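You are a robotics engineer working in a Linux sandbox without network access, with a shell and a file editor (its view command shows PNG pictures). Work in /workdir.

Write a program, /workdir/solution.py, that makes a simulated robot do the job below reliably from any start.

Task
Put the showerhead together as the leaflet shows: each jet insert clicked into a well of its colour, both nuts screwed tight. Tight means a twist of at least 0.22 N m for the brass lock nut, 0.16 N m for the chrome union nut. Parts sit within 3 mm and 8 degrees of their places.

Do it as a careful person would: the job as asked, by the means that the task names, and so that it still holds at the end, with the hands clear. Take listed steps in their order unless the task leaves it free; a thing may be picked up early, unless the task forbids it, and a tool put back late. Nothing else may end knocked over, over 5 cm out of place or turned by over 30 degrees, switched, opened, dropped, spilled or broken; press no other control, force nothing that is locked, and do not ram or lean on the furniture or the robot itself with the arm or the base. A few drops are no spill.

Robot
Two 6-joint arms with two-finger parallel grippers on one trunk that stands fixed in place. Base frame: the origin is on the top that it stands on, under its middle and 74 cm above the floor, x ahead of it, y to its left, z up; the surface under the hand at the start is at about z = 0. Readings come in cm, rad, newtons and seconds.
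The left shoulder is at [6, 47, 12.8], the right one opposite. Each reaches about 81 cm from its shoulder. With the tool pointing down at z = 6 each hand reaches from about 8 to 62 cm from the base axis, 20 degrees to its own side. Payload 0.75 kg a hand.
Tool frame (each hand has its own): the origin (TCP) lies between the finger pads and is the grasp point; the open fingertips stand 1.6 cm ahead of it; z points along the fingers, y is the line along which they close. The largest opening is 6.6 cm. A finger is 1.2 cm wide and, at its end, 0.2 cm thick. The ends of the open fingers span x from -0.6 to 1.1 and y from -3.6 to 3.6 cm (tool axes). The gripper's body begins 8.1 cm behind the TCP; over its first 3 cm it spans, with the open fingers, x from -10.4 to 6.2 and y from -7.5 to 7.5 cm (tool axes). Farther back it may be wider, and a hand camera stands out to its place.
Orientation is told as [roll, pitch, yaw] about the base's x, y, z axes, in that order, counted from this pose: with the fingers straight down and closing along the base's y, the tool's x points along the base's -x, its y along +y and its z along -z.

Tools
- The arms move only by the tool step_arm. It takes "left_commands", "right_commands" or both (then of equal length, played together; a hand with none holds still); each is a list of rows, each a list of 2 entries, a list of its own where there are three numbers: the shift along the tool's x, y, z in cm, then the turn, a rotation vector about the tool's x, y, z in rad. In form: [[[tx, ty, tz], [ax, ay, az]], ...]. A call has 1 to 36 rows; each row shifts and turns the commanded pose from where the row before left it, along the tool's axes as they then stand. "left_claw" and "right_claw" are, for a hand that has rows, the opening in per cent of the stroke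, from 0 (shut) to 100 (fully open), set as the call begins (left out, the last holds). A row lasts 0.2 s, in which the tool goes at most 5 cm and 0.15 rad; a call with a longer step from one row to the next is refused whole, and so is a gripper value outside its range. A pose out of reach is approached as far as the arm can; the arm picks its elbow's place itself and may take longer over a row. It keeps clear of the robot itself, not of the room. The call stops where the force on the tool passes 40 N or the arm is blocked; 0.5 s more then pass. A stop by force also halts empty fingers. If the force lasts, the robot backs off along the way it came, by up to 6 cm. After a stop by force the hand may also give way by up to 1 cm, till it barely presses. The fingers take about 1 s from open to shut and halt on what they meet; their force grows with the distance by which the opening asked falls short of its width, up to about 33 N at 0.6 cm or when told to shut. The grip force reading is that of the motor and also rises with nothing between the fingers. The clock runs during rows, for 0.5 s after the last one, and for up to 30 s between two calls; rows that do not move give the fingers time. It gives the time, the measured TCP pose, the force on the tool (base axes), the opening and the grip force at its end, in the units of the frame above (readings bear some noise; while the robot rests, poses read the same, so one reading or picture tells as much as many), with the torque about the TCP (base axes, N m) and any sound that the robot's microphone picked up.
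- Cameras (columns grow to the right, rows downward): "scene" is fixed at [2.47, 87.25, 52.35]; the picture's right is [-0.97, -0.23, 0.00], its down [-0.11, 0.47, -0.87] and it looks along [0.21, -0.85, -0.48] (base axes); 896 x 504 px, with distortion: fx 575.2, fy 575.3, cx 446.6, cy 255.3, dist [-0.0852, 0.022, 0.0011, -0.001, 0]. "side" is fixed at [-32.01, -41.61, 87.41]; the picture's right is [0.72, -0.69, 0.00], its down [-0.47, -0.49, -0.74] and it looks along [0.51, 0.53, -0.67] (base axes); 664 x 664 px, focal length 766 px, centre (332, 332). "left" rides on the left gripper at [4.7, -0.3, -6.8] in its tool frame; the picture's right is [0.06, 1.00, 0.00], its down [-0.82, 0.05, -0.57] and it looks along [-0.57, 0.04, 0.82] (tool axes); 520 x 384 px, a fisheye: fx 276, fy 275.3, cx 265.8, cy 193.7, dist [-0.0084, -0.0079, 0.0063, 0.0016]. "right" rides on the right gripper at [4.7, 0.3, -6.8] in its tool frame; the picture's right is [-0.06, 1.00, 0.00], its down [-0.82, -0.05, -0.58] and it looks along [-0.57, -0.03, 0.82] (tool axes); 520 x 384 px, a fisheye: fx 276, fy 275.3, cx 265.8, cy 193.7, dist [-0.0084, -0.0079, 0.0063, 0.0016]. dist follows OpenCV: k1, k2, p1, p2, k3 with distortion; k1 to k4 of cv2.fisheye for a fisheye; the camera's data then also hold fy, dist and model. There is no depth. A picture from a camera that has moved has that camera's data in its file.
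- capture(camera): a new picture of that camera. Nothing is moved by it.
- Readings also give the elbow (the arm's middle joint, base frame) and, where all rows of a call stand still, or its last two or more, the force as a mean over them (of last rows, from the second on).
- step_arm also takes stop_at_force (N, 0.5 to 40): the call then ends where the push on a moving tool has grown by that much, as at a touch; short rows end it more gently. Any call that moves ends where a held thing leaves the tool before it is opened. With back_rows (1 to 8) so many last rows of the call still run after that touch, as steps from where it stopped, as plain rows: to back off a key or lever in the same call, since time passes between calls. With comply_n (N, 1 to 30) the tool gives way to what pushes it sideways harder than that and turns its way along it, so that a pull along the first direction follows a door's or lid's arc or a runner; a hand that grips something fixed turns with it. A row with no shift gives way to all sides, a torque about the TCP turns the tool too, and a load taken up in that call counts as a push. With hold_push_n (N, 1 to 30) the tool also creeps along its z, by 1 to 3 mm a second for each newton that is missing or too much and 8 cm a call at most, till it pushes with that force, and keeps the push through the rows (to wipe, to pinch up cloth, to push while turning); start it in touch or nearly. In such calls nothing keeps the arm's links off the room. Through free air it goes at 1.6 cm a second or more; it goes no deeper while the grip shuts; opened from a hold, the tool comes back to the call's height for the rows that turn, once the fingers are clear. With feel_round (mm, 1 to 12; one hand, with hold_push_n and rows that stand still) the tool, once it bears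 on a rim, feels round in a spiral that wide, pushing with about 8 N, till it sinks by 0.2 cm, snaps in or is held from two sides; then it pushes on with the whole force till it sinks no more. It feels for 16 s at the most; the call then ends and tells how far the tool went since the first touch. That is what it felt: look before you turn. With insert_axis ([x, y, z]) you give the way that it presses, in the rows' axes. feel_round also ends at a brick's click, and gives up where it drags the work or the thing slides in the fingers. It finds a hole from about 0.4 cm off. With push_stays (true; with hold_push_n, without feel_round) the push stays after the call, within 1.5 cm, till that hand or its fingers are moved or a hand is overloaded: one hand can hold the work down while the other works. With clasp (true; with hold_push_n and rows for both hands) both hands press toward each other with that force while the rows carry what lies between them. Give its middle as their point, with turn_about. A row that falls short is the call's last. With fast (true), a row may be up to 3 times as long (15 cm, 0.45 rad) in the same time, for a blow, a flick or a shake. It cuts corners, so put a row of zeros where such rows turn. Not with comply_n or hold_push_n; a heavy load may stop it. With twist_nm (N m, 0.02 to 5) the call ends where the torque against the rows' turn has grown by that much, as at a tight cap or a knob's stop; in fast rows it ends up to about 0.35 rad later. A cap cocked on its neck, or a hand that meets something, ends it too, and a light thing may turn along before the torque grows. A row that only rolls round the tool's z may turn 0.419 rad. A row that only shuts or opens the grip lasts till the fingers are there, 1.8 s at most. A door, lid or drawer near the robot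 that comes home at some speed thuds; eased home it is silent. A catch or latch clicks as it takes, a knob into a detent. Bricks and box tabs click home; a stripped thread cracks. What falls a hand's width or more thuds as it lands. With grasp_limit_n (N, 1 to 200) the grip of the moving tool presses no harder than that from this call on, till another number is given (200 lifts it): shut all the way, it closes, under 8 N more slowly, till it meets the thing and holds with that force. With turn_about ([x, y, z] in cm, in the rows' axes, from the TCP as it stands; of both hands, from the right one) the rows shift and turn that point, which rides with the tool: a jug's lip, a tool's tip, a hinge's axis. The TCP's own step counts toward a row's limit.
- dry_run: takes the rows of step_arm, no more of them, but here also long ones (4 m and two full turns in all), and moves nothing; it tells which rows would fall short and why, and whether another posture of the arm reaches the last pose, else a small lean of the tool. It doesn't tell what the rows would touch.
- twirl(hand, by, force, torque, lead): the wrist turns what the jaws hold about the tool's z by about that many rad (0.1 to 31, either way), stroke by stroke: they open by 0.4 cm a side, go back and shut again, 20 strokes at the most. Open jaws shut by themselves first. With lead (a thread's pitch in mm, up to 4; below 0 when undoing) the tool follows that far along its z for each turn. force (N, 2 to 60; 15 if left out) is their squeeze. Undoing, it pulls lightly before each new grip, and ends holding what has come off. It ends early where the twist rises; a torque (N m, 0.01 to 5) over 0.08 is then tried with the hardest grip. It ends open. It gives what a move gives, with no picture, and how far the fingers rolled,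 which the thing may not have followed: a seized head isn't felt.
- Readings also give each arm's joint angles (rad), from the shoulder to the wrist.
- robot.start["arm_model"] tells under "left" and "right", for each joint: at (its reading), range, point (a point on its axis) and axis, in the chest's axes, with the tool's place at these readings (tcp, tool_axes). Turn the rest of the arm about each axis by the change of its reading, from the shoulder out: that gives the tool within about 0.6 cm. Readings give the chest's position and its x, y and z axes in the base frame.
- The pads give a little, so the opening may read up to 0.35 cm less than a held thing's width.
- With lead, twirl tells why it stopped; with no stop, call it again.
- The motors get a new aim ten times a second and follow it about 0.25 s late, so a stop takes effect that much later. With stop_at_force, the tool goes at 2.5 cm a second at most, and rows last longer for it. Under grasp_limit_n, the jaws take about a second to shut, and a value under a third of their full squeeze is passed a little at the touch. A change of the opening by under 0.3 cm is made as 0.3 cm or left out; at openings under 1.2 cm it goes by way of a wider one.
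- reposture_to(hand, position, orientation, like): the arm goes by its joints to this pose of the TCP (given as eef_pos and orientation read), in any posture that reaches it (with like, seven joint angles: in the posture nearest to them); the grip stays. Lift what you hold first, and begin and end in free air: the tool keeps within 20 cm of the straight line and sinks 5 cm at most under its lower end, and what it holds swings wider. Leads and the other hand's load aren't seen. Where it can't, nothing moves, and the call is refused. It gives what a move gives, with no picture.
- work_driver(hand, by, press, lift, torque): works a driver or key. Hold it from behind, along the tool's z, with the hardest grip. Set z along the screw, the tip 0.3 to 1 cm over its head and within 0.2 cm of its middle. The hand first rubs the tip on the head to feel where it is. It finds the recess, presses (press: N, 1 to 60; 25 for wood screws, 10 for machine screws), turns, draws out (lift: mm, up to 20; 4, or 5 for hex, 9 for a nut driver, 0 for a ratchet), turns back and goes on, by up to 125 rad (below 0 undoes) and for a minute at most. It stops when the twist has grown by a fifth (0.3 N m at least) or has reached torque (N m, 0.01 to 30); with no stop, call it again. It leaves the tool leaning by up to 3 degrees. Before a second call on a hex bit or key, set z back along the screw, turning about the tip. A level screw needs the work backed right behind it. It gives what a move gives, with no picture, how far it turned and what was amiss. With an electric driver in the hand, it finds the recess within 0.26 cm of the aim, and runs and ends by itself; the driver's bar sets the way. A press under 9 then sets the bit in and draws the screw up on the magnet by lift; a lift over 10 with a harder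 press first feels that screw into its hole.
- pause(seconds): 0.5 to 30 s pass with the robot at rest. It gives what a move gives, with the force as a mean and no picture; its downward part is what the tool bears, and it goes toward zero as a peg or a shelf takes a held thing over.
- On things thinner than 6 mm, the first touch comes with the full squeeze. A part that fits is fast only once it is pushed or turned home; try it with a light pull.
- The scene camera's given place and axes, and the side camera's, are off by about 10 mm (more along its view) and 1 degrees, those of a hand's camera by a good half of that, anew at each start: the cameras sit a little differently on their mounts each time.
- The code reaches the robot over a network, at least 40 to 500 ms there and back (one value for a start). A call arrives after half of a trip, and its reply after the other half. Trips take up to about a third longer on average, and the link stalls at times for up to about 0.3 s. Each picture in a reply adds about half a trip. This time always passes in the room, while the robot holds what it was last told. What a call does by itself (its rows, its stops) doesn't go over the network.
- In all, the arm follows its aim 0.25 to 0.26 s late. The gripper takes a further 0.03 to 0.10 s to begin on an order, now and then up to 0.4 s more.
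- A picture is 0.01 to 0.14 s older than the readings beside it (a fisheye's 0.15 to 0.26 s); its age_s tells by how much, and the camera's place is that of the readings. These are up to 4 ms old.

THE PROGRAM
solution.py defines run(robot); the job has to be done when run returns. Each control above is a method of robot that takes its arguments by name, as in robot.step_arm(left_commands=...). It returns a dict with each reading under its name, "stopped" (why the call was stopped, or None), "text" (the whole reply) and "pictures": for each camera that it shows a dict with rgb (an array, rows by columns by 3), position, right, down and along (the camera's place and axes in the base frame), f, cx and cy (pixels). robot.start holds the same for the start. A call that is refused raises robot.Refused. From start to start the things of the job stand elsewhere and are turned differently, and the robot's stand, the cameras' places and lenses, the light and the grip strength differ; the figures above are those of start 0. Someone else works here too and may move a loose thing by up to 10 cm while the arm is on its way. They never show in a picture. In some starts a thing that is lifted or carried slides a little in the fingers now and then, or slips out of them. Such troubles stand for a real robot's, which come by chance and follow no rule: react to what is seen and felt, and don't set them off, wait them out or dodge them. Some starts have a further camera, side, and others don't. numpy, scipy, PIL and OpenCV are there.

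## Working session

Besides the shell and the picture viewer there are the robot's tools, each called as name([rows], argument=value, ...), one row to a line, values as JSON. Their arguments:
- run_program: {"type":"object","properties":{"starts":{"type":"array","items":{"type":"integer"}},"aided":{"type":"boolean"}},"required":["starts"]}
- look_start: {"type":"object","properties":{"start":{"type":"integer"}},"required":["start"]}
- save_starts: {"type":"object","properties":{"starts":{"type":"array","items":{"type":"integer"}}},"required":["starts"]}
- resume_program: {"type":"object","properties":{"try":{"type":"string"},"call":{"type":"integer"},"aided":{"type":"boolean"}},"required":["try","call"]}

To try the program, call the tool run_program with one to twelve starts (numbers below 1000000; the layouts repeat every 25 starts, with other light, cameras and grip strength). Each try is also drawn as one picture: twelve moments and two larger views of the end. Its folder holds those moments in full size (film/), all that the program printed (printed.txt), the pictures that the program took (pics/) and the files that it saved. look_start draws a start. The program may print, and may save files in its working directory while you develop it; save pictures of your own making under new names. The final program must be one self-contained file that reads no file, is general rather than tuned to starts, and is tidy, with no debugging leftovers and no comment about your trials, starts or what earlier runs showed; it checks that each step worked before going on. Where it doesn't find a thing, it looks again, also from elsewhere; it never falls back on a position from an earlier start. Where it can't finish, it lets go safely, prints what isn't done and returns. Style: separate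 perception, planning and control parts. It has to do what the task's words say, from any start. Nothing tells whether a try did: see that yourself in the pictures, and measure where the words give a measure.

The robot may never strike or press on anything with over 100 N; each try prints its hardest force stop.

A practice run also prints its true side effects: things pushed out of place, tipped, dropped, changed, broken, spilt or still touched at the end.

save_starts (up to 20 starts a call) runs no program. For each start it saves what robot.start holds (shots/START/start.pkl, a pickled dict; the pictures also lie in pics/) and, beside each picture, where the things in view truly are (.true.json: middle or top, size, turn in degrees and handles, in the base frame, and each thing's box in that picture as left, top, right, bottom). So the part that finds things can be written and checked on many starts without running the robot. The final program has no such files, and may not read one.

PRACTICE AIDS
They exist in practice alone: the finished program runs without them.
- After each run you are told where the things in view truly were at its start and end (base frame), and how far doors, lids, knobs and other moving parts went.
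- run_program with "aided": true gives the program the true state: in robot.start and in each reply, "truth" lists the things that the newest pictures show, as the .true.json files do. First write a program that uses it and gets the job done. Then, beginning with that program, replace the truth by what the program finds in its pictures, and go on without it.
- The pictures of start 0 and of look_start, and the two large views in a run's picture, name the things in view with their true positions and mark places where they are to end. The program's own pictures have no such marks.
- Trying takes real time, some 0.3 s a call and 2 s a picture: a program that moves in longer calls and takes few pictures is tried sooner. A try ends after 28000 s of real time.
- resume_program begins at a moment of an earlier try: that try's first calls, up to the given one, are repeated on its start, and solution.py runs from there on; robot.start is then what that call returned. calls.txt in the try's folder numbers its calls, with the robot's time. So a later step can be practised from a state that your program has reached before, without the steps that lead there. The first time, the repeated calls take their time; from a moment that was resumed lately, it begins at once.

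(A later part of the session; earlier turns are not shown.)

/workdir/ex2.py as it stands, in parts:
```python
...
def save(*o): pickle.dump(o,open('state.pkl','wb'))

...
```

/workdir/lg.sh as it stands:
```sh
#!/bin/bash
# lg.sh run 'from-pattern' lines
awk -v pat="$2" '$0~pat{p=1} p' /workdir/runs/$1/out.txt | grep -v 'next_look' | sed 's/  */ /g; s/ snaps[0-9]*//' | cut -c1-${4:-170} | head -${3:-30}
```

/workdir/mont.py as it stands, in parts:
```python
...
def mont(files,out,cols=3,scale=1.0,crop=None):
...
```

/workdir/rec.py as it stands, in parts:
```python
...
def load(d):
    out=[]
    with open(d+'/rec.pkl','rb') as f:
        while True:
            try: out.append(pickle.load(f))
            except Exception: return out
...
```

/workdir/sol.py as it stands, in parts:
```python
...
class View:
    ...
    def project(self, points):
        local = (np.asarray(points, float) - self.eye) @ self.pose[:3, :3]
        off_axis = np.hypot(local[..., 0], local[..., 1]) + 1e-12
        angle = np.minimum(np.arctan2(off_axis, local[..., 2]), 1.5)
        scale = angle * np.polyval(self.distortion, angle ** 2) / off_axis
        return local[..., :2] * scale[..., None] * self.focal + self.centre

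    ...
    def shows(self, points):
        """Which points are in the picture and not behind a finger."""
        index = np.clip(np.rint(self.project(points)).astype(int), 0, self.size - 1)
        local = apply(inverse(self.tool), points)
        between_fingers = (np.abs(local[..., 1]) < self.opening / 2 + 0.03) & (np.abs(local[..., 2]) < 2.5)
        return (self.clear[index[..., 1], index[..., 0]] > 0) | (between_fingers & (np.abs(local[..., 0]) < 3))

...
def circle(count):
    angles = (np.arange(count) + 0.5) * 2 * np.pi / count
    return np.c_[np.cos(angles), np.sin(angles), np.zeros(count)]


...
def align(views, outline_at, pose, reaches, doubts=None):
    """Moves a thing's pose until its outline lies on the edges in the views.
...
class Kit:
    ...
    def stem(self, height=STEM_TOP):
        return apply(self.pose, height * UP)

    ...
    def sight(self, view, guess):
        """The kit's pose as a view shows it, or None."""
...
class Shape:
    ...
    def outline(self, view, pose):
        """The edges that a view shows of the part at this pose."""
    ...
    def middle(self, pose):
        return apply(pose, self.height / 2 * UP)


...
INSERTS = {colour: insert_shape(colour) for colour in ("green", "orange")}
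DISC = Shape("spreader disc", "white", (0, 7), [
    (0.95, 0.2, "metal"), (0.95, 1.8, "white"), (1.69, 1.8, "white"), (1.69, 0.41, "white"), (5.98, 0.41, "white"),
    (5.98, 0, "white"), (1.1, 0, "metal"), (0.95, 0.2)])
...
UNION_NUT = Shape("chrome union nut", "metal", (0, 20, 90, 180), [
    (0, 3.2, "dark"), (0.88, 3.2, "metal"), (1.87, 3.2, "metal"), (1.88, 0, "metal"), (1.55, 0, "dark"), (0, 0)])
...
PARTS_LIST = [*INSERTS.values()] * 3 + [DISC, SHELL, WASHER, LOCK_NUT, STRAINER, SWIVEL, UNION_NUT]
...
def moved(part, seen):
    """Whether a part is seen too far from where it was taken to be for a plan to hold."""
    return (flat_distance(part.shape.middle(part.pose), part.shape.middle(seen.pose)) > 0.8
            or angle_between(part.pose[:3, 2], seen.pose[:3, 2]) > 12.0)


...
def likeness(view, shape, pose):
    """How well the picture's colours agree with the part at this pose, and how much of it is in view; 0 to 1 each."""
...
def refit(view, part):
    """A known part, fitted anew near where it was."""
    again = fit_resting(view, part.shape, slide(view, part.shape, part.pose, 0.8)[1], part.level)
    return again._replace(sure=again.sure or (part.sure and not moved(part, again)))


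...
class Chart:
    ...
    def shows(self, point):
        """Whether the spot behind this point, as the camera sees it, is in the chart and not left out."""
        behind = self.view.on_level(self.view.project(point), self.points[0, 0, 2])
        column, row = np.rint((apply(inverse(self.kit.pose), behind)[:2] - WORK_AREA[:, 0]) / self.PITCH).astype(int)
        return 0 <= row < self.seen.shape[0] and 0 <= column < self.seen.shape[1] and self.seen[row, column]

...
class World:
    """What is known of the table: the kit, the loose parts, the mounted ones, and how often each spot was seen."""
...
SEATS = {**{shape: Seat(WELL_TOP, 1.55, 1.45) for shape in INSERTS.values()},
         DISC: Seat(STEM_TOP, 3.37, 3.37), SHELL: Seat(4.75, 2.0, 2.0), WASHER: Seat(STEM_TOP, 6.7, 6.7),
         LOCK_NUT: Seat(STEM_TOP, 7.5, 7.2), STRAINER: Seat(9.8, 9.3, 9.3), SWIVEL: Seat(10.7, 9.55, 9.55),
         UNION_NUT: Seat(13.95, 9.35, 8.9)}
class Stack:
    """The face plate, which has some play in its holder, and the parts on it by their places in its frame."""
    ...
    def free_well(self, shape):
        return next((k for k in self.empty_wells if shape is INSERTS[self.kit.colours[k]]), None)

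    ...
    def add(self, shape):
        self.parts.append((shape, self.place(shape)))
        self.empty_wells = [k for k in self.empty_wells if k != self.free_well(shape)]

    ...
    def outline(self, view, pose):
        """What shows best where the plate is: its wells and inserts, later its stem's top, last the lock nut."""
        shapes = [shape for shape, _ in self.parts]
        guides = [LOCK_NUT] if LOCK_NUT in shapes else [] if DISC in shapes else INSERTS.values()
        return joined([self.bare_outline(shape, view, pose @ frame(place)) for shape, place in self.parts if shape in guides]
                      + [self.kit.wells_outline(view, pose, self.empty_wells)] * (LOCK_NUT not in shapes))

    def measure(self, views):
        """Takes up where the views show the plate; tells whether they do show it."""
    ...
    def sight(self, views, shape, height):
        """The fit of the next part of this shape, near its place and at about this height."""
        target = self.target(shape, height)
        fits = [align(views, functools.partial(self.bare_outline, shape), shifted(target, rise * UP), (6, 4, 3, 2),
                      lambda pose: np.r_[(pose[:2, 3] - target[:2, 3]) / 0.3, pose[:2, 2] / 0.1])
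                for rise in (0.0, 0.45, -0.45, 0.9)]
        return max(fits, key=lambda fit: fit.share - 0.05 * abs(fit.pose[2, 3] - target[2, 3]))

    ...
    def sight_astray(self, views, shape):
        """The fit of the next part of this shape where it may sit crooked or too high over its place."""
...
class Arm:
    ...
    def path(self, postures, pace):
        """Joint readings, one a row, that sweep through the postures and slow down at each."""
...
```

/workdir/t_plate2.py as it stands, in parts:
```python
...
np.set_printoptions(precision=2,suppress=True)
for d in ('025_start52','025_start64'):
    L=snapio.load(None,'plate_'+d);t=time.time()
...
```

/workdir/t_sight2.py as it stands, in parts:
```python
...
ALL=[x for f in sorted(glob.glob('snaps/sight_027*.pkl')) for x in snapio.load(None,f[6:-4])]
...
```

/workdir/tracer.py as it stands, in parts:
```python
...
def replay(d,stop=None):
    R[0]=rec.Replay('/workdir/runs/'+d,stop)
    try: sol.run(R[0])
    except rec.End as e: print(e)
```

```bash
cd /workdir && ./lg.sh 027_start77 'take <chrome' 40 210; echo; ./lg.sh 027_start77 'take <back' 16 210; echo; ./lg.sh 027_start80 'take <back' 14 210; echo; ./lg.sh 027_start63 'take <chrome' 8 210; echo;  ./lg.sh 027_start95 'take <red' 14 230
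```

```text
[618 t1258] take <chrome union nut [22.83 39.18 2.57] t0 h-160 s0.92 d25 err[ 0.73 -0.32 0.07] T0><grasp c0.0 L slant-0 tilt0 yaw-25>
[620 t1258] inspect -> <chrome union nut [22.83 39.21 2.52] t0 h-28 s0.88 d13 err[ 0.73 -0.29 0.02] T0>
[624 t1286] shut -> tip[22.77 39.14 2.02] F[0.36 0.01 2.42] o3.6
[627 t1286] fit_held -> [0.3 0. 2.78] sl-0.2 => [0.3 0.04 2.73] sl0.2 share0.61 err[ 0.76 -0.3 0.02] T1
[627 t1286] mount chrome union nut P[34.4 9.31 9.34]
[628 t1293] step -> heard: thud | stopped in row 16 (left hand): the held thing left the tool; the commanded pose is now the measured one foot[32.07 26.34 16.37] F[-1.6 1.3 -0.8] o0.0
[628 t1293] mount TROUBLE the chrome union nut slipped out of the fingers
chrome union nut: the chrome union nut slipped out of the fingers
[646 t1293] look_closely <chrome union nut [28.25 33.82 2.71] t90 h120 s0.68 d33 err[ 0.75 -0.38 -0.09] T90>
[648 t1293] inspect -> <chrome union nut [28.19 33.77 2.78] t90 h121 s0.69 d15 err[ 0.69 -0.43 -0.02] T90>
[648 t1293] take <chrome union nut [28.19 33.77 2.78] t90 h121 s0.69 d15 err[ 0.69 -0.43 -0.02] T90><grasp c4.8 L slant-62 tilt28 yaw-59>
[650 t1293] inspect -> None
[650 t1293] take TROUBLE it is not where it was
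chrome union nut: it is not where it was
[656 t1293] look_closely <chrome union nut [28.15 33.8 2.83] t91 h120 s0.66 d28 err[ 0.65 -0.4 0.03] T90>
[658 t1293] inspect -> <chrome union nut [28.16 33.73 2.75] t90 h120 s0.71 d15 err[ 0.66 -0.47 -0.05] T90>
[658 t1293] take <chrome union nut [28.16 33.73 2.75] t90 h120 s0.71 d15 err[ 0.66 -0.47 -0.05] T90><grasp c4.8 L slant62 tilt28 yaw120>
[660 t1293] inspect -> None
[660 t1293] take TROUBLE it is not where it was
chrome union nut: it is not where it was
[678 t1293] look_closely <chrome union nut [28.18 33.8 2.82] t90 h121 s0.64 d28 err[ 0.68 -0.4 0.02] T90>
[680 t1293] inspect -> <chrome union nut [28.14 33.74 2.76] t90 h120 s0.72 d15 err[ 0.64 -0.46 -0.04] T90>
[680 t1293] take <chrome union nut [28.14 33.74 2.76] t90 h120 s0.72 d15 err[ 0.64 -0.46 -0.04] T90><grasp c6.5 L slant-105 tilt15 yaw-60>
[682 t1293] inspect -> None
[682 t1293] take TROUBLE it is not where it was
chrome union nut: it is not where it was
[688 t1293] look_closely <chrome union nut [28.14 33.8 2.83] t91 h121 s0.71 d28 err[ 0.64 -0.4 0.03] T90>
[690 t1293] inspect -> <chrome union nut [28.17 33.77 2.76] t90 h120 s0.72 d15 err[ 0.67 -0.43 -0.04] T90>
[690 t1293] take <chrome union nut [28.17 33.77 2.76] t90 h120 s0.72 d15 err[ 0.67 -0.43 -0.04] T90><grasp c6.8 L slant-62 tilt28 yaw-60>
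[692 t1293] inspect -> None
[692 t1293] take TROUBLE it is not where it was
chrome union nut: it is not where it was
[700 t1293] look_closely <chrome union nut [28.18 33.8 2.83] t90 h120 s0.64 d28 err[ 0.68 -0.4 0.03] T90>
[702 t1293] inspect -> <chrome union nut [28.19 33.76 2.75] t90 h121 s0.70 d15 err[ 0.69 -0.44 -0.05] T90>
[702 t1293] take <chrome union nut [28.19 33.76 2.75] t90 h121 s0.70 d15 err[ 0.69 -0.44 -0.05] T90><grasp c6.8 L slant105 tilt15 yaw121>
[704 t1293] inspect -> <chrome union nut [28.04 34.03 2.54] t90 h122 s0.64 d13 err[ 0.54 -0.17 -0.26] T90>
[708 t1473] shut -> tip[27.95 34.2 1.98] F[ 1.19 -0.51 4.57] o3.6
[711 t1473] fit_held -> [2. 0.01 0.67] sl105.4 => [1.83 0.07 0.8 ] sl106.9 share0.67 err[ 0.41 -0.08 -0.45] T91
[711 t1473] put_down foot[28.83 32.56 5.92] F[-0.6 -0.3 -2.1] o3.6
[714 t1473] fit_held -> [1.83 0.07 0.8 ] sl106.9 => [1.83 0.13 0.79] sl107.1 share0.68 err[ 0.67 -0.7 -0.48] T96

[371 t758] take <back shell [ 39.13 -12.17 3.25] t0 h-104 s0.78 d31 err[ 1.23 -6.17 -0.05] T0><grasp c3.9 R slant-0 tilt0 yaw46>
[374 t758] inspect -> None
[374 t758] take TROUBLE it is not where it was
back shell: it is not where it was
[374 t758] take <back shell [37.89 -6.63 3.15] t0 h-88 s0.64 d14 err[-0.01 -0.63 -0.15] T0><grasp c3.9 R slant-0 tilt0 yaw52>
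[376 t758] inspect -> <back shell [37.93 -6.54 3.09] t0 h-145 s0.65 d13 err[ 0.03 -0.54 -0.21] T0>
[383 t800] shut -> tip[37.84 -6.58 4.58] F[1.44 1.76 0.04] o4.08
[386 t800] fit_held -> [0.27 0.01 5.41] sl0.3 => [0.35 0.04 5.3 ] sl0.8 share0.63 err[ 0.01 -0.62 -0. ] T0
[386 t800] put_down foot[37.82 -6.42 4.15] F[ 0.8 0.9 -1.6] o4.08
[387 t806] step -> stopped in row 8 (right hand): the held thing left the tool; the commanded pose is now the measured one foot[24.07 -4.32 4.25] F[-0.3 -1. -1.1] o0.0
[387 t806] put_down TROUBLE the back shell slipped out of the fingers
back shell: the back shell slipped out of the fingers
[389 t806] take <back shell [30.13 -4.88 3.19] t0 h-157 s0.69 d26 err[ 0.03 -0.48 -0.11] T0><grasp c0.2 L slant-0 tilt0 yaw25>
[392 t806] inspect -> <back shell [30.1 -4.79 3.22] t0 h36 s0.72 d13 err[ 0. -0.39 -0.08] T0>
[401 t837] shut -> tip[30.12 -4.96 4.73] F[ 1.38 -3.07 -0.05] o4.01
[404 t837] fit_held -> [0.35 0. 5.39] sl0.9 => [0.3 0.04 5.44] sl0.7 share0.74 err[ 0.05 -0.44 -0.08] T0

[357 t800] take <back shell [ 39.17 -11.33 3.22] t0 h28 s0.71 d24 err[-0.03 0.17 -0.08] T0><grasp c3.8 R slant-0 tilt0 yaw47>
[360 t800] inspect -> <back shell [ 39.14 -11.32 3.3 ] t1 h4 s0.68 d12 err[-0.06 0.18 -0. ] T0>
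[367 t844] shut -> tip[ 39.08 -11.43 4.84] F[-1.05 -1.38 0.28] o4.01
[370 t844] fit_held -> [0.16 0.01 5.5 ] sl-0.3 => [0.12 0.01 5.58] sl-0.9 share0.61 err[0. 0.14 0.01] T0
[370 t844] put_down foot[ 38.87 -11.37 4.16] F[ 0.6 0.3 -2.5] o4.01
[372 t844] fit_held -> [0.12 0.01 5.58] sl-0.9 => [ 0.05 -0.01 5.66] sl-1.3 share0.62 err[-0.04 0.1 -0.09] T1
[376 t863] lower -> True foot[23.14 -4.64 0.84] F[0.98 2.49 4.86] o4.01
[380 t870] take <back shell [23.13 -4.89 3.23] t0 h0 s0.56 d38 err[-0.07 -0.09 -0.07] T0><grasp c0.0 L slant-0 tilt0 yaw-72>
[383 t870] inspect -> <back shell [22.99 -4.6 3.34] t0 h-52 s0.69 d11 err[-0.21 0.2 0.04] T0>
[391 t898] settle -> [-0.03 -0.06 0.13]
[392 t901] shut -> tip[23.03 -4.48 4.77] F[ 0.89 -2.52 -0.1 ] o4.1
[395 t901] fit_held -> [ 0.17 -0. 5.31] sl-0.5 => [ 0.15 -0. 5.39] sl-0.6 share0.73 err[-0.17 0.17 0.02] T0
[395 t901] mount back shell P[34.03 10.3 1.99]
[396 t908] step -> stopped in row 6 (left hand): the held thing left the tool; the commanded pose is now the measured one foot[23.09 -4.81 9.55] F[-0.2 0.5 0.4] o0.0

[626 t1222] take <chrome union nut [17.98 34.3 2.04] t17 h-178 s0.84 d14 err[ 0.18 0. -0.06] T17><grasp c2.6 L slant-0 tilt17 yaw-13>
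[628 t1222] inspect -> <chrome union nut [17.94 34.36 2.07] t16 h180 s0.79 d11 err[ 0.14 0.06 -0.03] T17>
[629 t1248] step -> left hand out of reach, approached as far as the arm can: row 3 (row 3: the arm would meet the robot's body; short by 0.4 cm and 0.0 rad) tip[17.61 34.43 3.17] F[-0.2 -0.9 1.1] o5.4
[630 t1249] take TROUBLE the fingers do not get round it
chrome union nut: the fingers do not get round it
[630 t1249] take <chrome union nut [17.94 34.36 2.07] t16 h180 s0.79 d11 err[ 0.14 0.06 -0.03] T17><grasp c2.7 L slant-0 tilt16 yaw-90>
[632 t1249] inspect -> <chrome union nut [17.95 34.34 2.08] t17 h-178 s0.82 d11 err[ 0.15 0.04 -0.02] T17>
[636 t1262] shut -> tip[18.12 34.44 1.6 ] F[-0.2 -0.79 3.7 ] o3.6

[562 t1341] take <red strainer [20.11 40.58 1.68] t0 h-158 s0.90 d27 err[-0.19 -0.12 0.08] T0><grasp c2.5 L slant-0 tilt0 yaw-69>
[563 t1364] step -> left hand out of reach, approached as far as the arm can: row 17 (row 17: the arm would meet the robot's body; short by 0.3 cm and 0.0 rad) tip[19.84 40.4 5.6 ] F[ 1.3 -0.5 0.5] o2.91
[563 t1364] take TROUBLE the left arm was stopped on its way
red strainer: the left arm was stopped on its way
[563 t1364] take <red strainer [20.11 40.58 1.68] t0 h-158 s0.90 d27 err[-0.19 -0.12 0.08] T0><grasp c2.5 L slant-0 tilt0 yaw21>
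[565 t1364] inspect -> <red strainer [20.06 40.61 1.7 ] t0 h-176 s0.95 d12 err[-0.24 -0.09 0.1 ] T0>
[569 t1379] step -> left hand out of reach, approached as far as the arm can: row 4 (row 4: the arm would meet the robot's body; short by 0.3 cm and 0.0 rad) tip[20. 40.68 2.38] F[-0.1 1. 0.3] o2.91
[571 t1382] step -> left hand out of reach, approached as far as the arm can: row 3 (row 3: the arm would meet the robot's body; short by 0.5 cm and 0.017 rad) tip[20.5 40.33 1.21] F[ 1.2 -0.8 0.1] o2.91
[572 t1383] step -> left hand out of reach, approached as far as the arm can: row 1 (row 1: the arm would meet the robot's body; short by 0.4 cm and 0.0 rad) tip[20.47 40.34 1.2 ] F[ 2. -0.1 0.5] o2.91
[573 t1384] step -> left hand out of reach, approached as far as the arm can: row 1 (row 1: the arm would meet the robot's body; short by 0.4 cm and 0.0 rad) tip[20.46 40.35 1.19] F[ 1.7 -1. -0.7] o2.91
[574 t1386] step -> left hand out of reach, approached as far as the arm can: row 1 (row 1: the arm would meet the robot's body; short by 0.3 cm and 0.0 rad) tip[20.44 40.35 1.18] F[ 0.9 -0.1 0.1] o2.91
[575 t1387] step -> left hand out of reach, approached as far as the arm can: row 1 (row 1: the arm would meet the robot's body; short by 0.3 cm and 0.0 rad) tip[20.44 40.34 1.18] F[ 0.7 -0.2 0.8] o2.91
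[575 t1387] settle -> [-0.46 0.24 0.45]
[576 t1388] step -> left hand out of reach, approached as far as the arm can: row 1 (row 1: the arm would meet the robot's body; short by 0.4 cm and 0.0 rad) tip[20.36 40.39 1.28] F[ 1.1 -0.4 -1.2] o2.91
```

```bash
cd /workdir && cat > t_insp.py <<'EOF'
"""dev: t_insp.py RUN n,n: collects World.inspect calls; overlays the refit."""
import sys;d=sys.argv[1];NS=[int(x) for x in sys.argv[2].split(',')]
sys.path.insert(0,'/workdir/runs/'+d)
import io,contextlib,tracer,sol,rec,snapio,copy
OUT=[]
def hk(r,w,v,p):
    if tracer.R[0].n in NS: OUT.append((tracer.R[0].n,copy.copy(v),p,r,w.kit))
tracer.HOOK['inspect']=hk
with contextlib.redirect_stdout(io.StringIO()) as o: tracer.replay(d,max(NS))
snapio.save(OUT,tracer.R[0],f'/workdir/snaps/insp.pkl')
EOF
timeout 400 python3 t_insp.py 027_start77 648,650,660,682,692,704; cat > t_insp2.py <<'EOF'
import sol,snapio,mont,cv2,numpy as np
from sol import *
def crop(v,p,S=3,W=55):
    c=v.project(p).astype(int);o=np.maximum(c-W,0)
    return cv2.resize(np.clip(255*(v.rgb[o[1]:o[1]+2*W,o[0]:o[0]+2*W,::-1]/255)**.7,0,255).astype(np.uint8),None,fx=S,fy=S,interpolation=cv2.INTER_CUBIC),o
def draw(im,o,v,pts,col,S=3):
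    for p in v.project(pts): cv2.circle(im,tuple(((p-o+.5)*S).astype(int)),1,col,-1)
ims=[]
for n,v,p,r,kit in snapio.load(None,'insp'):
    a=refit(v,p);f=align([v],p.shape.outline,a.pose,(2,))
    print(n,f"score {a.score:.2f} share {f.share:.2f} matched {f.matched} likeness",np.round(likeness(v,p.shape,a.pose),2),'moved',moved(p,a),np.round(p.shape.middle(a.pose)-p.shape.middle(p.pose),2))
    im,o=crop(v,p.shape.middle(p.pose));draw(im,o,v,p.shape.outline(v,p.pose).points,(0,255,0));draw(im,o,v,p.shape.outline(v,a.pose).points,(255,255,0));ims.append(im)
mont.mont(ims,'v/a.png',3,1)
EOF
python3 t_insp2.py; ./lg.sh 027_start95 'the fingers do not get' 12 200
```

```text
648 score 0.69 share 0.72 matched 106 likeness [1. 1.] moved False [-0.06 -0.05  0.06]
650 score 0.22 share 0.75 matched 107 likeness [0.31 1.  ] moved False [0.01 0.02 0.04]
660 score 0.19 share 0.50 matched 73 likeness [0.44 1.  ] moved False [ 0.16  0.11 -0.24]
682 score 0.00 share 0.54 matched 49 likeness [0. 1.] moved False [ 0.17  0.12 -0.15]
692 score 0.21 share 0.76 matched 109 likeness [0.3 1. ] moved False [0.01 0.03 0.05]
704 score 0.60 share 0.62 matched 104 likeness [1. 1.] moved False [-0.12  0.23 -0.16]
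[576 t1388] take TROUBLE the fingers do not get round it
red strainer: the fingers do not get round it
[576 t1388] take <red strainer [20.06 40.61 1.7 ] t0 h-178 s0.96 d12 err[-0.14 -0.09 0.1 ] T0><grasp c3.5 L slant-0 tilt0 yaw-24>
[578 t1388] inspect -> <red strainer [19.97 40.64 1.76] t0 h133 s0.94 d12 err[-0.23 -0.06 0.16] T0>
[583 t1402] settle -> [ 0.03 -0.02 0.12]
[584 t1405] shut -> tip[19.87 40.73 1.57] F[ 0.85 -0.59 -0.21] o1.2
[587 t1405] fit_held -> [0.22 0. 2.1 ] sl0.1 => [ 0.2 -0. 2.13] sl-0.3 share0.68 err[-0.18 -0.1 0.06] T2
[587 t1405] mount red strainer P[34.11 9.98 9.33]
[589 t1405] fit_held -> [ 0.2 -0. 2.13] sl-0.3 => [0.21 0.01 2.1 ] sl-0.2 share0.74 err[-0.18 -0.08 0.16] T2
[598 t1436] lower -> True foot[34.11 9.95 9.45] F[ 0.04 -0.36 11.82] o1.2
[599 t1436] fit_held -> [0.21 0.01 2.1 ] sl-0.2 => [0.5 0.01 2.07] sl24.5 share0.53 err[-0.21 -0.03 0.09] T0
[607 t1436] sight -> <fit [34.12 9.96 9.48] t2.4 share0.65> err[-0.19 -0.02 0.17] T0
```

View /workdir/v/a.png

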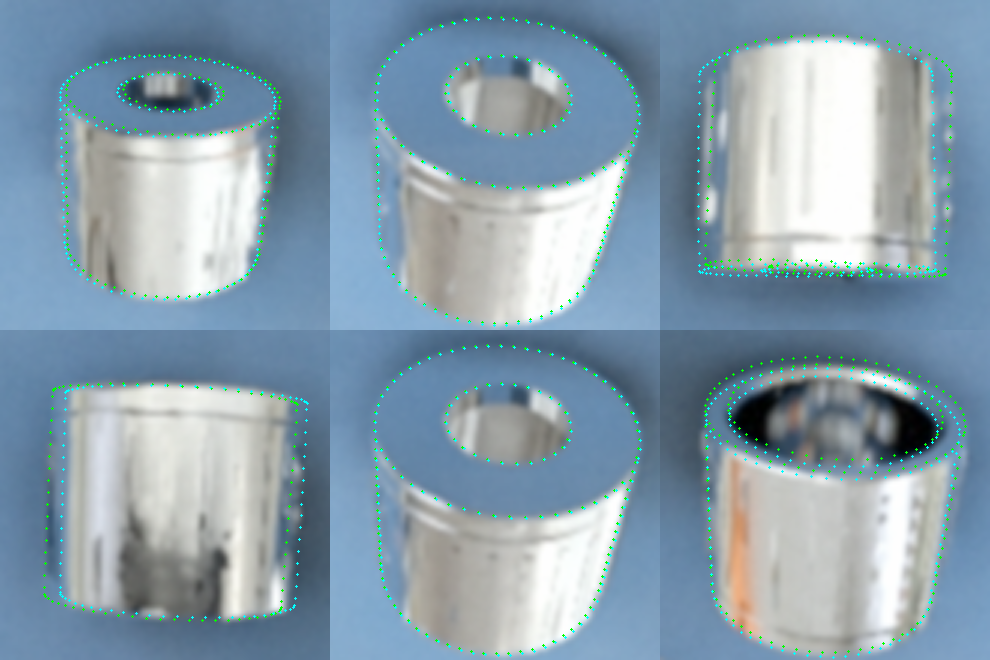

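```bash
cd /workdir && cat > /tmp/c.py <<'EOF'
import sys;sys.path.insert(0,'/workdir')
from t_sight2 import *
import copy,collections
R=collections.defaultdict(list)
for d,n,st,V,s,h,fit,T in ALL:
    if s is not UNION_NUT and fit.share>.45:
        st=copy.copy(st);st.parts=list(st.parts);st.add(s);nx=PARTS_LIST[PARTS_LIST.index(s)+1];f=st.sight(V,nx,SEATS[nx].home);g=st.sight_astray(V,nx)
        R[nx.name].append((f.share,g.share))
for d in ('025_start52','025_start64'):
    L=snapio.load(None,'plate_'+d)
    for (n,v,m,kit,_),(n2,v2,*_) in zip(L,L[1:]):
        if n2==n+2 and n>36 and all(abs(np.linalg.norm(x.eye-kit.stem(2.4))-17)<3 and x.shows(kit.stem(2.4)) for x in(v,v2)):
            st=Stack(kit)
            for p in m: st.add(p.shape)
            st.measure([v,v2])
            for nx in [*INSERTS.values(),DISC]:
                if nx is DISC and len(m)==6 or st.free_well(nx) is not None: R[nx.name].append((st.sight([v,v2],nx,SEATS[nx].home).share,st.sight_astray([v,v2],nx).share))
for k,v in R.items(): v=np.array(v);print(k,len(v),'sight max',v[:,0].max().round(2),'astray max',v[:,1].max().round(2),'median',np.median(v,0))
EOF
timeout 560 python3 /tmp/c.py
```

```text
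back shell 12 sight max 0.33 astray max 0.3 median [0.28 0.28]
rubber washer 12 sight max 0.29 astray max 0.32 median [0.24 0.29]
brass lock nut 12 sight max 0.18 astray max 0.18 median [0.13 0.17]
red strainer 12 sight max 0.35 astray max 0.38 median [0.31 0.33]
brass swivel 15 sight max 0.25 astray max 0.29 median [0.23 0.24]
chrome union nut 11 sight max 0.45 astray max 0.38 median [0.39 0.29]
green jet insert 8 sight max 0.26 astray max 0.43 median [0.21 0.38]
orange jet insert 9 sight max 0.3 astray max 0.49 median [0.27 0.43]
spreader disc 2 sight max 0.24 astray max 0.21 median [0.2  0.19]
```

```bash
cd /workdir && ls && wc -l src/* && cat build.py && cat ed.py && cat devsol.py
```

```text
G.pkl
__pycache__
build.py
cal0.py
cal1.py
collect.py
dev.py
devsol.py
dryB.pkl
ed.py
ex.py
ex2.py
geo.py
hv.py
lg.sh
mont.py
pics
pnp0.py
prof.py
rec.py
runs
shots
show.py
snap.py
snapio.py
snaps
sol.py
solution.py
src
src_025
srv0.py
srv1.py
start0
t_a.py
t_bias.py
t_cal.py
t_calls.py
t_close.py
t_cov.py
t_creep.py
t_creep2.py
t_data.py
t_det.py
t_det2.py
t_dry.py
t_f2.py
t_fing.py
t_held.py
t_insp.py
t_insp2.py
t_lens.py
t_moved.py
t_plan.py
t_plate.py
t_plate2.py
t_prof.py
t_route.py
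t_settle.py
t_settle2.py
t_sight.py
t_sight2.py
t_srv.py
tracer.py
v
vw.py
x_cont.py
x_washer.py
    61 src/00_head.py
   190 src/10_geometry.py
   168 src/20_pictures.py
   223 src/30_kit.py
   119 src/40_shapes.py
   341 src/45_parts.py
    82 src/47_stack.py
   135 src/50_space.py
   262 src/55_grasps.py
   187 src/60_arm.py
   221 src/70_handling.py
   175 src/75_assembly.py
    33 src/80_job.py
  2197 total
import glob,sys
s='\n\n'.join(open(f).read().rstrip('\n')+'\n' for f in sorted(glob.glob('/workdir/src/*.py')))
open('/workdir/sol.py','w').write(s)
if 'final' in sys.argv: open('/workdir/solution.py','w').write(s)
print(len(s.splitlines()),'lines')
def sub(f,*pairs):
    f='/workdir/'+f;s=open(f).read()
    for a,b in zip(pairs[::2],pairs[1::2]):
        assert s.count(a)==1,(f,s.count(a),a)
        s=s.replace(a,b)
    open(f,'w').write(s)
import sys; sys.path.insert(0,'/workdir'); sys.dont_write_bytecode=True
from tracer import run
```

```bash
cd /workdir && cat src/00_head* src/10_geometry* src/60_arm*
```

```text
"""Puts the showerhead together as its leaflet shows. Lengths are in cm, in the robot's base frame."""

import contextlib
import functools
import itertools
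from collections import namedtuple

import cv2
import numpy as np
from scipy.optimize import least_squares
from scipy.spatial.transform import Rotation

# =============================================================================
# What is known beforehand: the robot's build and the kit's sizes
# =============================================================================

CAMERA_SEAT = {"left": ((4.71, -0.28, -6.82), (-28.07, -26.43, 83.63)),
               "right": ((4.71, 0.28, -6.82), (-26.86, -28.52, 90.20))}
WRIST_TO_TCP = 20.0
WRIST_REACH = 60.0
FULL_OPENING = 6.6
FINGERTIP = np.array([0.33, 0.0, 1.6])
# Cuts through a finger: z, least and most x, and how far its two faces lie outside the opening.
FINGER = np.array([[1.6, -0.16, 0.82, 0.0, 0.2], [-1.0, -1.12, 1.38, 0.25, 1.23], [-2.0, -1.47, 1.65, 0.355, 1.7],
                   [-3.9, -2.6, 2.1, 0.45, 2.6], [-4.9, -3.3, 2.9, 0.5, 2.9], [-6.0, -3.2, 2.8, 0.5, 2.9],
                   [-8.0, -2.7, 2.3, 0.5, 2.9]])
# The hand's rail, its two cameras and its wrist, as spans along the tool's x, y and z.
HAND_BOXES = (((-3.8, 2.2), (-7.6, 7.6), (-11.0, -7.8)), ((3.3, 6.3), (-1.8, 1.8), (-9.3, -6.9)),
              ((-10.4, -4.0), (-2.5, 2.5), (-14.5, -10.0)), ((-3.0, 3.0), (-3.0, 3.0), (-21.0, -11.5)))
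# The trunk as pillars (x, y, radius, top), and an arm's base as (radius, top).
ROBOT_PILLARS = ((0.0, 0.0, 5.0, 5.5), (0.0, 0.0, 4.0, 10.5), (-2.0, 0.0, 3.5, 60.0))
ARM_BASE = ((11.0, 2.5), (7.5, 16.0))

# The kit's frame has its origin on the table under the face plate's stem, x away from the plate's tab.
BOARD_MIDDLE = np.array([-1.2, 0.0])
BOARD_HALF = np.array([13.5, 31.0])
BOARD_TOP = 0.9
BOARD_MARGIN = 0.29
PLATE_RADIUS = 6.7
WELL_CIRCLE = 4.3
WELL_RADIUS = 1.54
WELL_TOP = 1.97
WELL_FLOOR = 1.4
STEM_TOP = 8.3
PEG = (7.3, 12.5)
PEG_TOP = 1.8
# The plate's stem, the plate in its holder and the plate's tab, as pillars.
KIT_PILLARS = np.array([(0.0, 0.0, 0.9, STEM_TOP), (0.0, 0.0, 8.4, 2.1), (-8.0, 0.0, 1.6, 2.3)])
# Parts lie within this span of x and y. The leaflet leans back behind it, and other things may lie beside it.
WORK_AREA = np.array([[-36.0, 14.5], [-43.0, 43.0]])
LEAFLET_FOOT = 14.5
LEAFLET_LEAN = 0.5
CLUTTER_HEIGHT = 7.5


class Trouble(Exception):
    """A step could not be done."""


class Blocked(Trouble):
    """An arm did not get where it was to go."""
# =============================================================================
# Geometry and kinematics
# =============================================================================

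UP = np.array([0.0, 0.0, 1.0])
FINGERS_DOWN = np.diag([-1.0, 1.0, -1.0])


def first(choices):
    """The first of the choices that is not None."""
    return next((choice for choice in choices if choice is not None), None)


def unit(v):
    v = np.asarray(v, float)
    return v / (np.linalg.norm(v, axis=-1, keepdims=True) + 1e-12)


def cross(a, b):
    a, b = np.asarray(a, float), np.asarray(b, float)
    return a[..., [1, 2, 0]] * b[..., [2, 0, 1]] - a[..., [2, 0, 1]] * b[..., [1, 2, 0]]


def rotation(vector):
    return cv2.Rodrigues(np.array(vector, float))[0]


def rotation_vector(matrix):
    return Rotation.from_matrix(matrix).as_rotvec()


def angle_between(a, b):
    """In degrees."""
    return float(np.degrees(np.arctan2(np.linalg.norm(cross(a, b)), np.dot(a, b))))


def turn_onto(a, b):
    """The smallest rotation that takes direction a to direction b."""
    axis = cross(a, b)
    if np.linalg.norm(axis) < 1e-9:
        axis = cross(a, [0.8, 0.6, 0.0] if abs(a[2]) > 0.5 else UP)
    return rotation(unit(axis) * np.radians(angle_between(a, b)))


def heading(yaw):
    return np.array([np.cos(yaw), np.sin(yaw), 0.0])


def bearing(vector):
    return float(np.arctan2(vector[1], vector[0]))


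def flat_distance(a, b):
    return float(np.hypot(a[0] - b[0], a[1] - b[1]))


def frame(position=(0.0, 0.0, 0.0), axes=None):
    pose = np.eye(4)
    pose[:3, 3] = position
    if axes is not None:
        pose[:3, :3] = axes
    return pose


def inverse(pose):
    return frame(-pose[:3, :3].T @ pose[:3, 3], pose[:3, :3].T)


def apply(pose, points):
    return np.asarray(points, float) @ pose[:3, :3].T + pose[:3, 3]


def nudged(pose, step):
    """The pose shifted by step[:3] and turned about its own origin by step[3:], in outer axes."""
    return frame(pose[:3, 3] + step[:3], rotation(step[3:]) @ pose[:3, :3])


def shifted(pose, shift):
    return frame(pose[:3, 3] + shift, pose[:3, :3])


def difference(pose, reference):
    """The step that nudges reference into pose."""
    return np.r_[pose[:3, 3] - reference[:3, 3], rotation_vector(pose[:3, :3] @ reference[:3, :3].T)]


def tool_axes(yaw, pitch=0.0, roll=0.0):
    """Fingers down, camera looking along yaw; pitch leans the camera's view towards the vertical."""
    return Rotation.from_euler("ZYX", [yaw, pitch, roll]).as_matrix() @ FINGERS_DOWN


def squared_up(matrix):
    u, _, v = np.linalg.svd(matrix)
    return u @ v


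class ArmModel:
    """An arm's kinematics, with the errors that lie between its readings and where it truly is.

    The errors are six joint offsets, the sag of three joints under the arm's weight and the
    camera's seat on the hand, each in units of its expected spread.
    """

    SPREAD = np.r_[[0.03, 0.015, 0.015, 0.05, 0.03, 0.02], [0.002, 0.004, 0.005], [0.5] * 3, [0.01] * 3]

    def __init__(self, start, side):
        data = start["arm_model"][side]
        self.used = [i for i, axis in enumerate(data["axis"]) if np.any(axis)]
        chest = frame(start["chest position"], squared_up(np.array(start["chest axes"]).T))
        self.home = np.array(data["at"])[self.used]
        self.limits = np.array(data["range"])[self.used]
        self.points = apply(chest, np.array(data["point"])[self.used])
        self.axes = unit(np.array(data["axis"])[self.used] @ chest[:3, :3].T)
        self.home_tool = chest @ frame(data["tcp"], squared_up(np.array(data["tool_axes"]).T))
        self.shoulder = self.points[1]
        self.given_seat = frame(CAMERA_SEAT[side][0], rotation(np.radians(CAMERA_SEAT[side][1])))
        self.errors = np.zeros(len(self.SPREAD))

    def chain(self, joints):
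        """The tool's pose, and a point on each joint's axis and its direction."""
        turn, shift = np.eye(3), np.zeros(3)
        points, axes = np.empty((6, 3)), np.empty((6, 3))
        for i, (point, axis) in enumerate(zip(self.points, self.axes)):
            points[i], axes[i] = turn @ point + shift, turn @ axis
            turn = turn @ rotation(axis * (joints[i] - self.home[i]))
            shift = points[i] - turn @ point
        return frame(shift, turn) @ self.home_tool, points, axes

    def jacobian(self, joints, point=None):
        tool, points, axes = self.chain(joints)
        return np.hstack([cross(axes, (tool[:3, 3] if point is None else point) - points), axes]).T

    def joints_at(self, pose, seed):
        """Joint angles that give this pose in the error-free model, or None."""
        joints = np.array(seed, float)
        for _ in range(25):
            tool, points, axes = self.chain(joints)
            miss = difference(pose, tool)
            if np.abs(miss[:3]).max() < 1e-3 and np.abs(miss[3:]).max() < 1e-4:
                return joints
            jacobian = np.hstack([cross(axes, tool[:3, 3] - points), axes]).T
            step = np.linalg.lstsq(jacobian, miss, rcond=1e-7)[0]
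            joints += step * min(1.0, 0.5 / np.abs(step).max())
        return None

    def joint_errors(self, joints):
        errors = self.errors * self.SPREAD
        tool, points, axes = self.chain(joints)
        masses = np.array([points[1] + points[2], points[2] + points[4], points[4] + tool[:3, 3]]) / 2
        result = errors[:6].copy()
        for k, joint in enumerate((1, 2, 4)):
            moment = cross((masses[k:] - points[joint]).sum(0), -0.075 * UP) @ axes[joint]
            result[joint] += errors[6 + k] * moment
        return result

    def seat(self):
        return nudged(self.given_seat, (self.errors * self.SPREAD)[9:])

    def tool(self, readings):
        return self.chain(readings + self.joint_errors(readings))[0]

    def camera(self, readings):
        return self.tool(readings) @ self.seat()

    def readings_for(self, pose, seed=None, slack=False):
        """The joint readings at which the tool truly has this pose, or None where it is out of reach.

        Plans keep a margin to the arm's limits, which is left as slack for corrections.
        """
        wrist = pose[:3, 3] - WRIST_TO_TCP * pose[:3, 2]
        if np.linalg.norm(wrist - self.shoulder) > WRIST_REACH - (0.0 if slack else 0.6):
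            return None
        joints = self.joints_at(pose, self.rough_joints(pose) if seed is None else seed)
        if joints is None:
            return None
        readings = joints - self.joint_errors(joints - self.joint_errors(joints))
        margin = min((readings - self.limits[:, 0]).min(), (self.limits[:, 1] - readings).min(),
                     readings[4] - 0.12)
        return readings if margin > (0.04 if slack else 0.12) else None

    def rough_joints(self, pose):
        """A posture near the pose, with the elbow up and the forearm not rolled over."""
        wrist = pose[:3, 3] - WRIST_TO_TCP * pose[:3, 2]
        swing = bearing(wrist - self.shoulder) - bearing(self.points[4] - self.shoulder)
        joints = np.array([self.home[0] + swing * self.axes[0, 2], 0.0, 1.6, 0.0, 1.5, 0.0])
        joints[0] = (joints[0] + np.pi) % (2 * np.pi) - np.pi
        tool, _, axes = self.chain(joints)
        aligned = turn_onto(pose[:3, 2], tool[:3, 2]) @ pose[:3, :3]
        joints[5] = rotation_vector(aligned @ tool[:3, :3].T) @ axes[5]
        return joints
# =============================================================================
# Control: one arm
# =============================================================================

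STILL = [[0.0, 0.0, 0.0], [0.0, 0.0, 0.0]]
# Paces, as shares of the full one.
CREEP, SLOW = 0.07, 0.4


class Arm:
    """Moves a tool to true poses, making up for the joints' friction.

    Friction acts like play: a joint only follows once its command leads by a few mrad. The arm
    keeps track of how much of that play is taken up, and leads the command accordingly.
    """

    PLAY = np.array([0.003, 0.011, 0.0075, 0.003, 0.0033, 0.002])
    STIFFNESS = np.array([100.0, 530.0, 170.0, 40.0, 90.0, 30.0])
    MOST_LEAD = 0.12
    ROW_SHIFT, ROW_TURN, ROWS = 3.6, 0.115, 36

    def __init__(self, robot, side):
        self.robot, self.side = robot, side
        self.model = ArmModel(robot.start, side)
        self.bias, self.load, self.snaps, self.offsets = np.zeros(6), None, 0, []
        self.read(robot.start)
        self.aim = self.joints.copy()

    def read(self, reply):
        self.snaps += "snap" in reply["text"]
        axes = Rotation.from_euler("xyz", reply[self.side + "_orientation"]).as_matrix() @ FINGERS_DOWN
        joints = np.array(reply[self.side + "_joint angles"])[self.model.used]
        self.reported = frame(reply[self.side + "_eef_pos"], axes)
        exact = self.model.joints_at(nudged(self.reported, np.median(self.offsets or [np.zeros(6)], axis=0)), joints)
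        self.joints = joints if exact is None else exact
        self.opening = reply[self.side + "_gripper_width"]
        self.force = np.array(reply.get(self.side + "_mean force", reply[self.side + "_contact_force"]))
        self.twist = -axes[:, 2] @ reply[self.side + "_torque"]

    @property
    def pose(self):
        return self.model.tool(self.joints)

    def look(self):
        """A view from the hand. Its readings lie a little off those of the moves, which are made to agree with it."""
        view = View(self.robot.capture(camera=self.side)["pictures"][self.side], self.model, self.joints, self.opening)
        self.offsets.append(difference(self.model.chain(view.readings)[0], self.reported))
        self.joints = view.readings
        return view

    def step(self, rows, opening=None, **options):
        if opening is not None:
            options[self.side + "_claw"] = float(np.clip(100 * opening / FULL_OPENING, 0, 100))
        try:
            reply = self.robot.step_arm(**{self.side + "_commands": rows}, **options)
        except self.robot.Refused as refusal:
            raise Trouble(f"a move of the {self.side} arm was refused: {refusal}") from refusal
        self.read(reply)
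        return reply

    def shut(self, force):
        self.step([STILL] * 7, 0.0, grasp_limit_n=force)

    def open(self, opening):
        self.relax()
        self.step([STILL] * 4, opening)
        self.load = None

    def rows_through(self, aims):
        """Rows that take the command through these joint aims."""
        rows, previous = [], self.model.chain(self.aim)[0]
        for aim in aims:
            pose = self.model.chain(aim)[0]
            move = inverse(previous) @ pose
            shift, turn = move[:3, 3], rotation_vector(move[:3, :3])
            parts = int(max(np.linalg.norm(shift) / 4.9, np.linalg.norm(turn) / 0.148)) + 1
            for k in range(parts):
                rows.append([(rotation(-turn * k / parts) @ shift / parts).tolist(), (turn / parts).tolist()])
            previous = pose
        return rows

    def command(self, aims, opening=None, rest=0, **options):
        """Takes the command through joint aims; tells whether the arm went along to the end."""
        rows = self.rows_through(aims) + [STILL] * rest
        for part in np.array_split(np.arange(len(rows)), -(-len(rows) // self.ROWS)):
            reply = self.step([rows[i] for i in part], opening, **options)
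            if reply["stopped"] or "out of reach" in reply["text"]:
                self.start_afresh()
                return False
            opening = None
        self.aim = aims[-1]
        if np.abs(self.aim - self.joints).max() > self.MOST_LEAD:
            self.start_afresh()
            return False
        return True

    def start_afresh(self):
        """After the robot has set the command by itself, takes it to lie where the tool is."""
        self.aim = self.joints.copy()

    def follow(self, path, opening=None, rest=0, **options):
        """Goes through joint readings, one a row; tells whether it got to the end unstopped."""
        direction, previous, turning_point, aims = np.zeros(6), self.joints, self.joints, [self.aim]
        for joints in path:
            moves = np.abs(joints - previous) > 0.0006
            turning_point = np.where(moves & (np.sign(joints - previous) != direction), previous, turning_point)
            direction = np.where(moves, np.sign(joints - previous), direction)
            previous = np.where(moves, joints, previous)
            aims.append(np.where(direction != 0, joints + self.bias + self.PLAY * direction, self.aim))
        aims[0] = (aims[0] + aims[1]) / 2
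        if not self.command(aims, opening, rest, **options):
            return False
        if np.linalg.norm(self.force) < 4.5:
            lead = self.aim - self.joints
            trust = np.clip((self.joints - turning_point) * direction / 0.015, 0.0, 1.0) * np.where(
                np.abs(self.joints - turning_point) < 0.04, 0.5, 1.0)
            self.bias = np.clip(self.bias + trust * (lead - self.PLAY * direction - self.bias),
                                lead - 1.15 * self.PLAY, lead + 1.15 * self.PLAY)
        return True

    def push(self, force):
        """Leads the command so that the tool's push on what it touches comes nearer to straight down with this force."""
        jacobian = self.model.jacobian(self.joints, apply(self.pose, FINGERTIP))[:3] / 100
        step = jacobian.T @ (self.force - force * UP) / self.STIFFNESS * [0, 1, 1, 0, 1, 0]
        return self.command([self.aim + share * step for share in (0.3, 0.6, 0.85, 1.0)], rest=3)

    def relax(self):
        """Takes back the command's lead, so that the tool no longer presses on anything."""
        slack = np.clip(self.aim, *(self.joints + self.bias + side * self.PLAY for side in (-1, 1)))
        if np.abs(slack - self.aim).max() > 0.002:
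            self.command([(self.aim + slack) / 2, slack])

    def path(self, postures, pace):
        """Joint readings, one a row, that sweep through the postures and slow down at each."""
        path, joints = [], self.joints
        for posture in postures:
            if posture is not postures[-1] and np.abs(posture - joints).max() < 0.01:
                continue
            knots, joints = np.array([joints] + sweep(self.model, joints, posture)), posture
            poses = [self.model.tool(knot) for knot in knots]
            steps = np.array([difference(*pair) for pair in zip(poses[1:], poses)])
            rows = np.maximum(np.linalg.norm(steps[:, :3], axis=1) / self.ROW_SHIFT,
                              np.linalg.norm(steps[:, 3:], axis=1) / self.ROW_TURN) / pace
            lengths = np.r_[0.0, np.cumsum(rows + 1e-6)]
            speeds = np.r_[np.ones(int(lengths[-1]) + 1), 0.4, 0.1]
            marks = np.cumsum(speeds) / speeds.sum() * lengths[-1]
            path += list(np.array([np.interp(marks, lengths, column) for column in knots.T]).T)
        return path

    def travel(self, postures, pace=1.0, **options):
        return self.follow(self.path(postures, pace), **options)

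    def move(self, pose, pace=1.0, **options):
        """Goes straight to a tool pose nearby; tells whether it got there unstopped."""
        posture = self.model.readings_for(pose, self.joints, slack=True)
        return posture is not None and self.travel([posture], pace, **options)

    def settle(self, goal, point=FINGERTIP, tolerance=(0.06, 0.15)):
        """Brings a point of the tool to goal, to within a level and an upright tolerance; gives what is missing."""
        for attempt in range(8):
            here = apply(self.pose, point)
            miss = goal - here
            if attempt == 7 or (np.hypot(*miss[:2]) < tolerance[0] and abs(miss[2]) < tolerance[1]):
                return miss
            outward = heading(bearing(here - self.model.shoulder))
            axes = np.array([cross(UP, outward), UP, outward])
            errors, jacobian = axes @ miss, axes @ self.model.jacobian(self.joints, here)[:3]
            wanted = np.abs(errors) > [0.55 * tolerance[0], 0.8 * tolerance[1], 0.55 * tolerance[0]]
            wanted[2] |= wanted[1]
            joints = np.array([0, 1, 4 if abs(errors[2]) < 0.3 else 2])[wanted]
            step = np.zeros(6)
            step[joints] = np.linalg.solve(jacobian[wanted][:, joints], errors[wanted])
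            self.follow([self.joints + share * step for share in (0.4, 0.75, 1.0)])

    def twist_to(self, pose, sway):
        """Goes to a tool pose nearby while the wrist turns to and fro once; tells whether it got there unstopped."""
        posture = self.model.readings_for(pose, self.joints, slack=True)
        turns = np.interp(np.arange(1, 17), [0, 4, 12, 16], [0.0, sway, -sway, 0.0])
        return posture is not None and self.follow(np.linspace(self.joints, posture, 17)[1:] + np.outer(turns, np.eye(6)[5]), rest=2)

    def lower(self, tool, heights, firmness=4.5, sway=0.0):
        """Goes down by way of these heights over a tool pose, until the tool bears on something; tells whether it does."""
        free = np.clip(self.force[2], 0.0, 3.0)
        for pose in (shifted(tool, height * UP) for height in heights):
            if not (self.twist_to(pose, sway) if sway else self.move(pose, CREEP, rest=2)) or self.force[2] > free + firmness:
                return True
        return False
```

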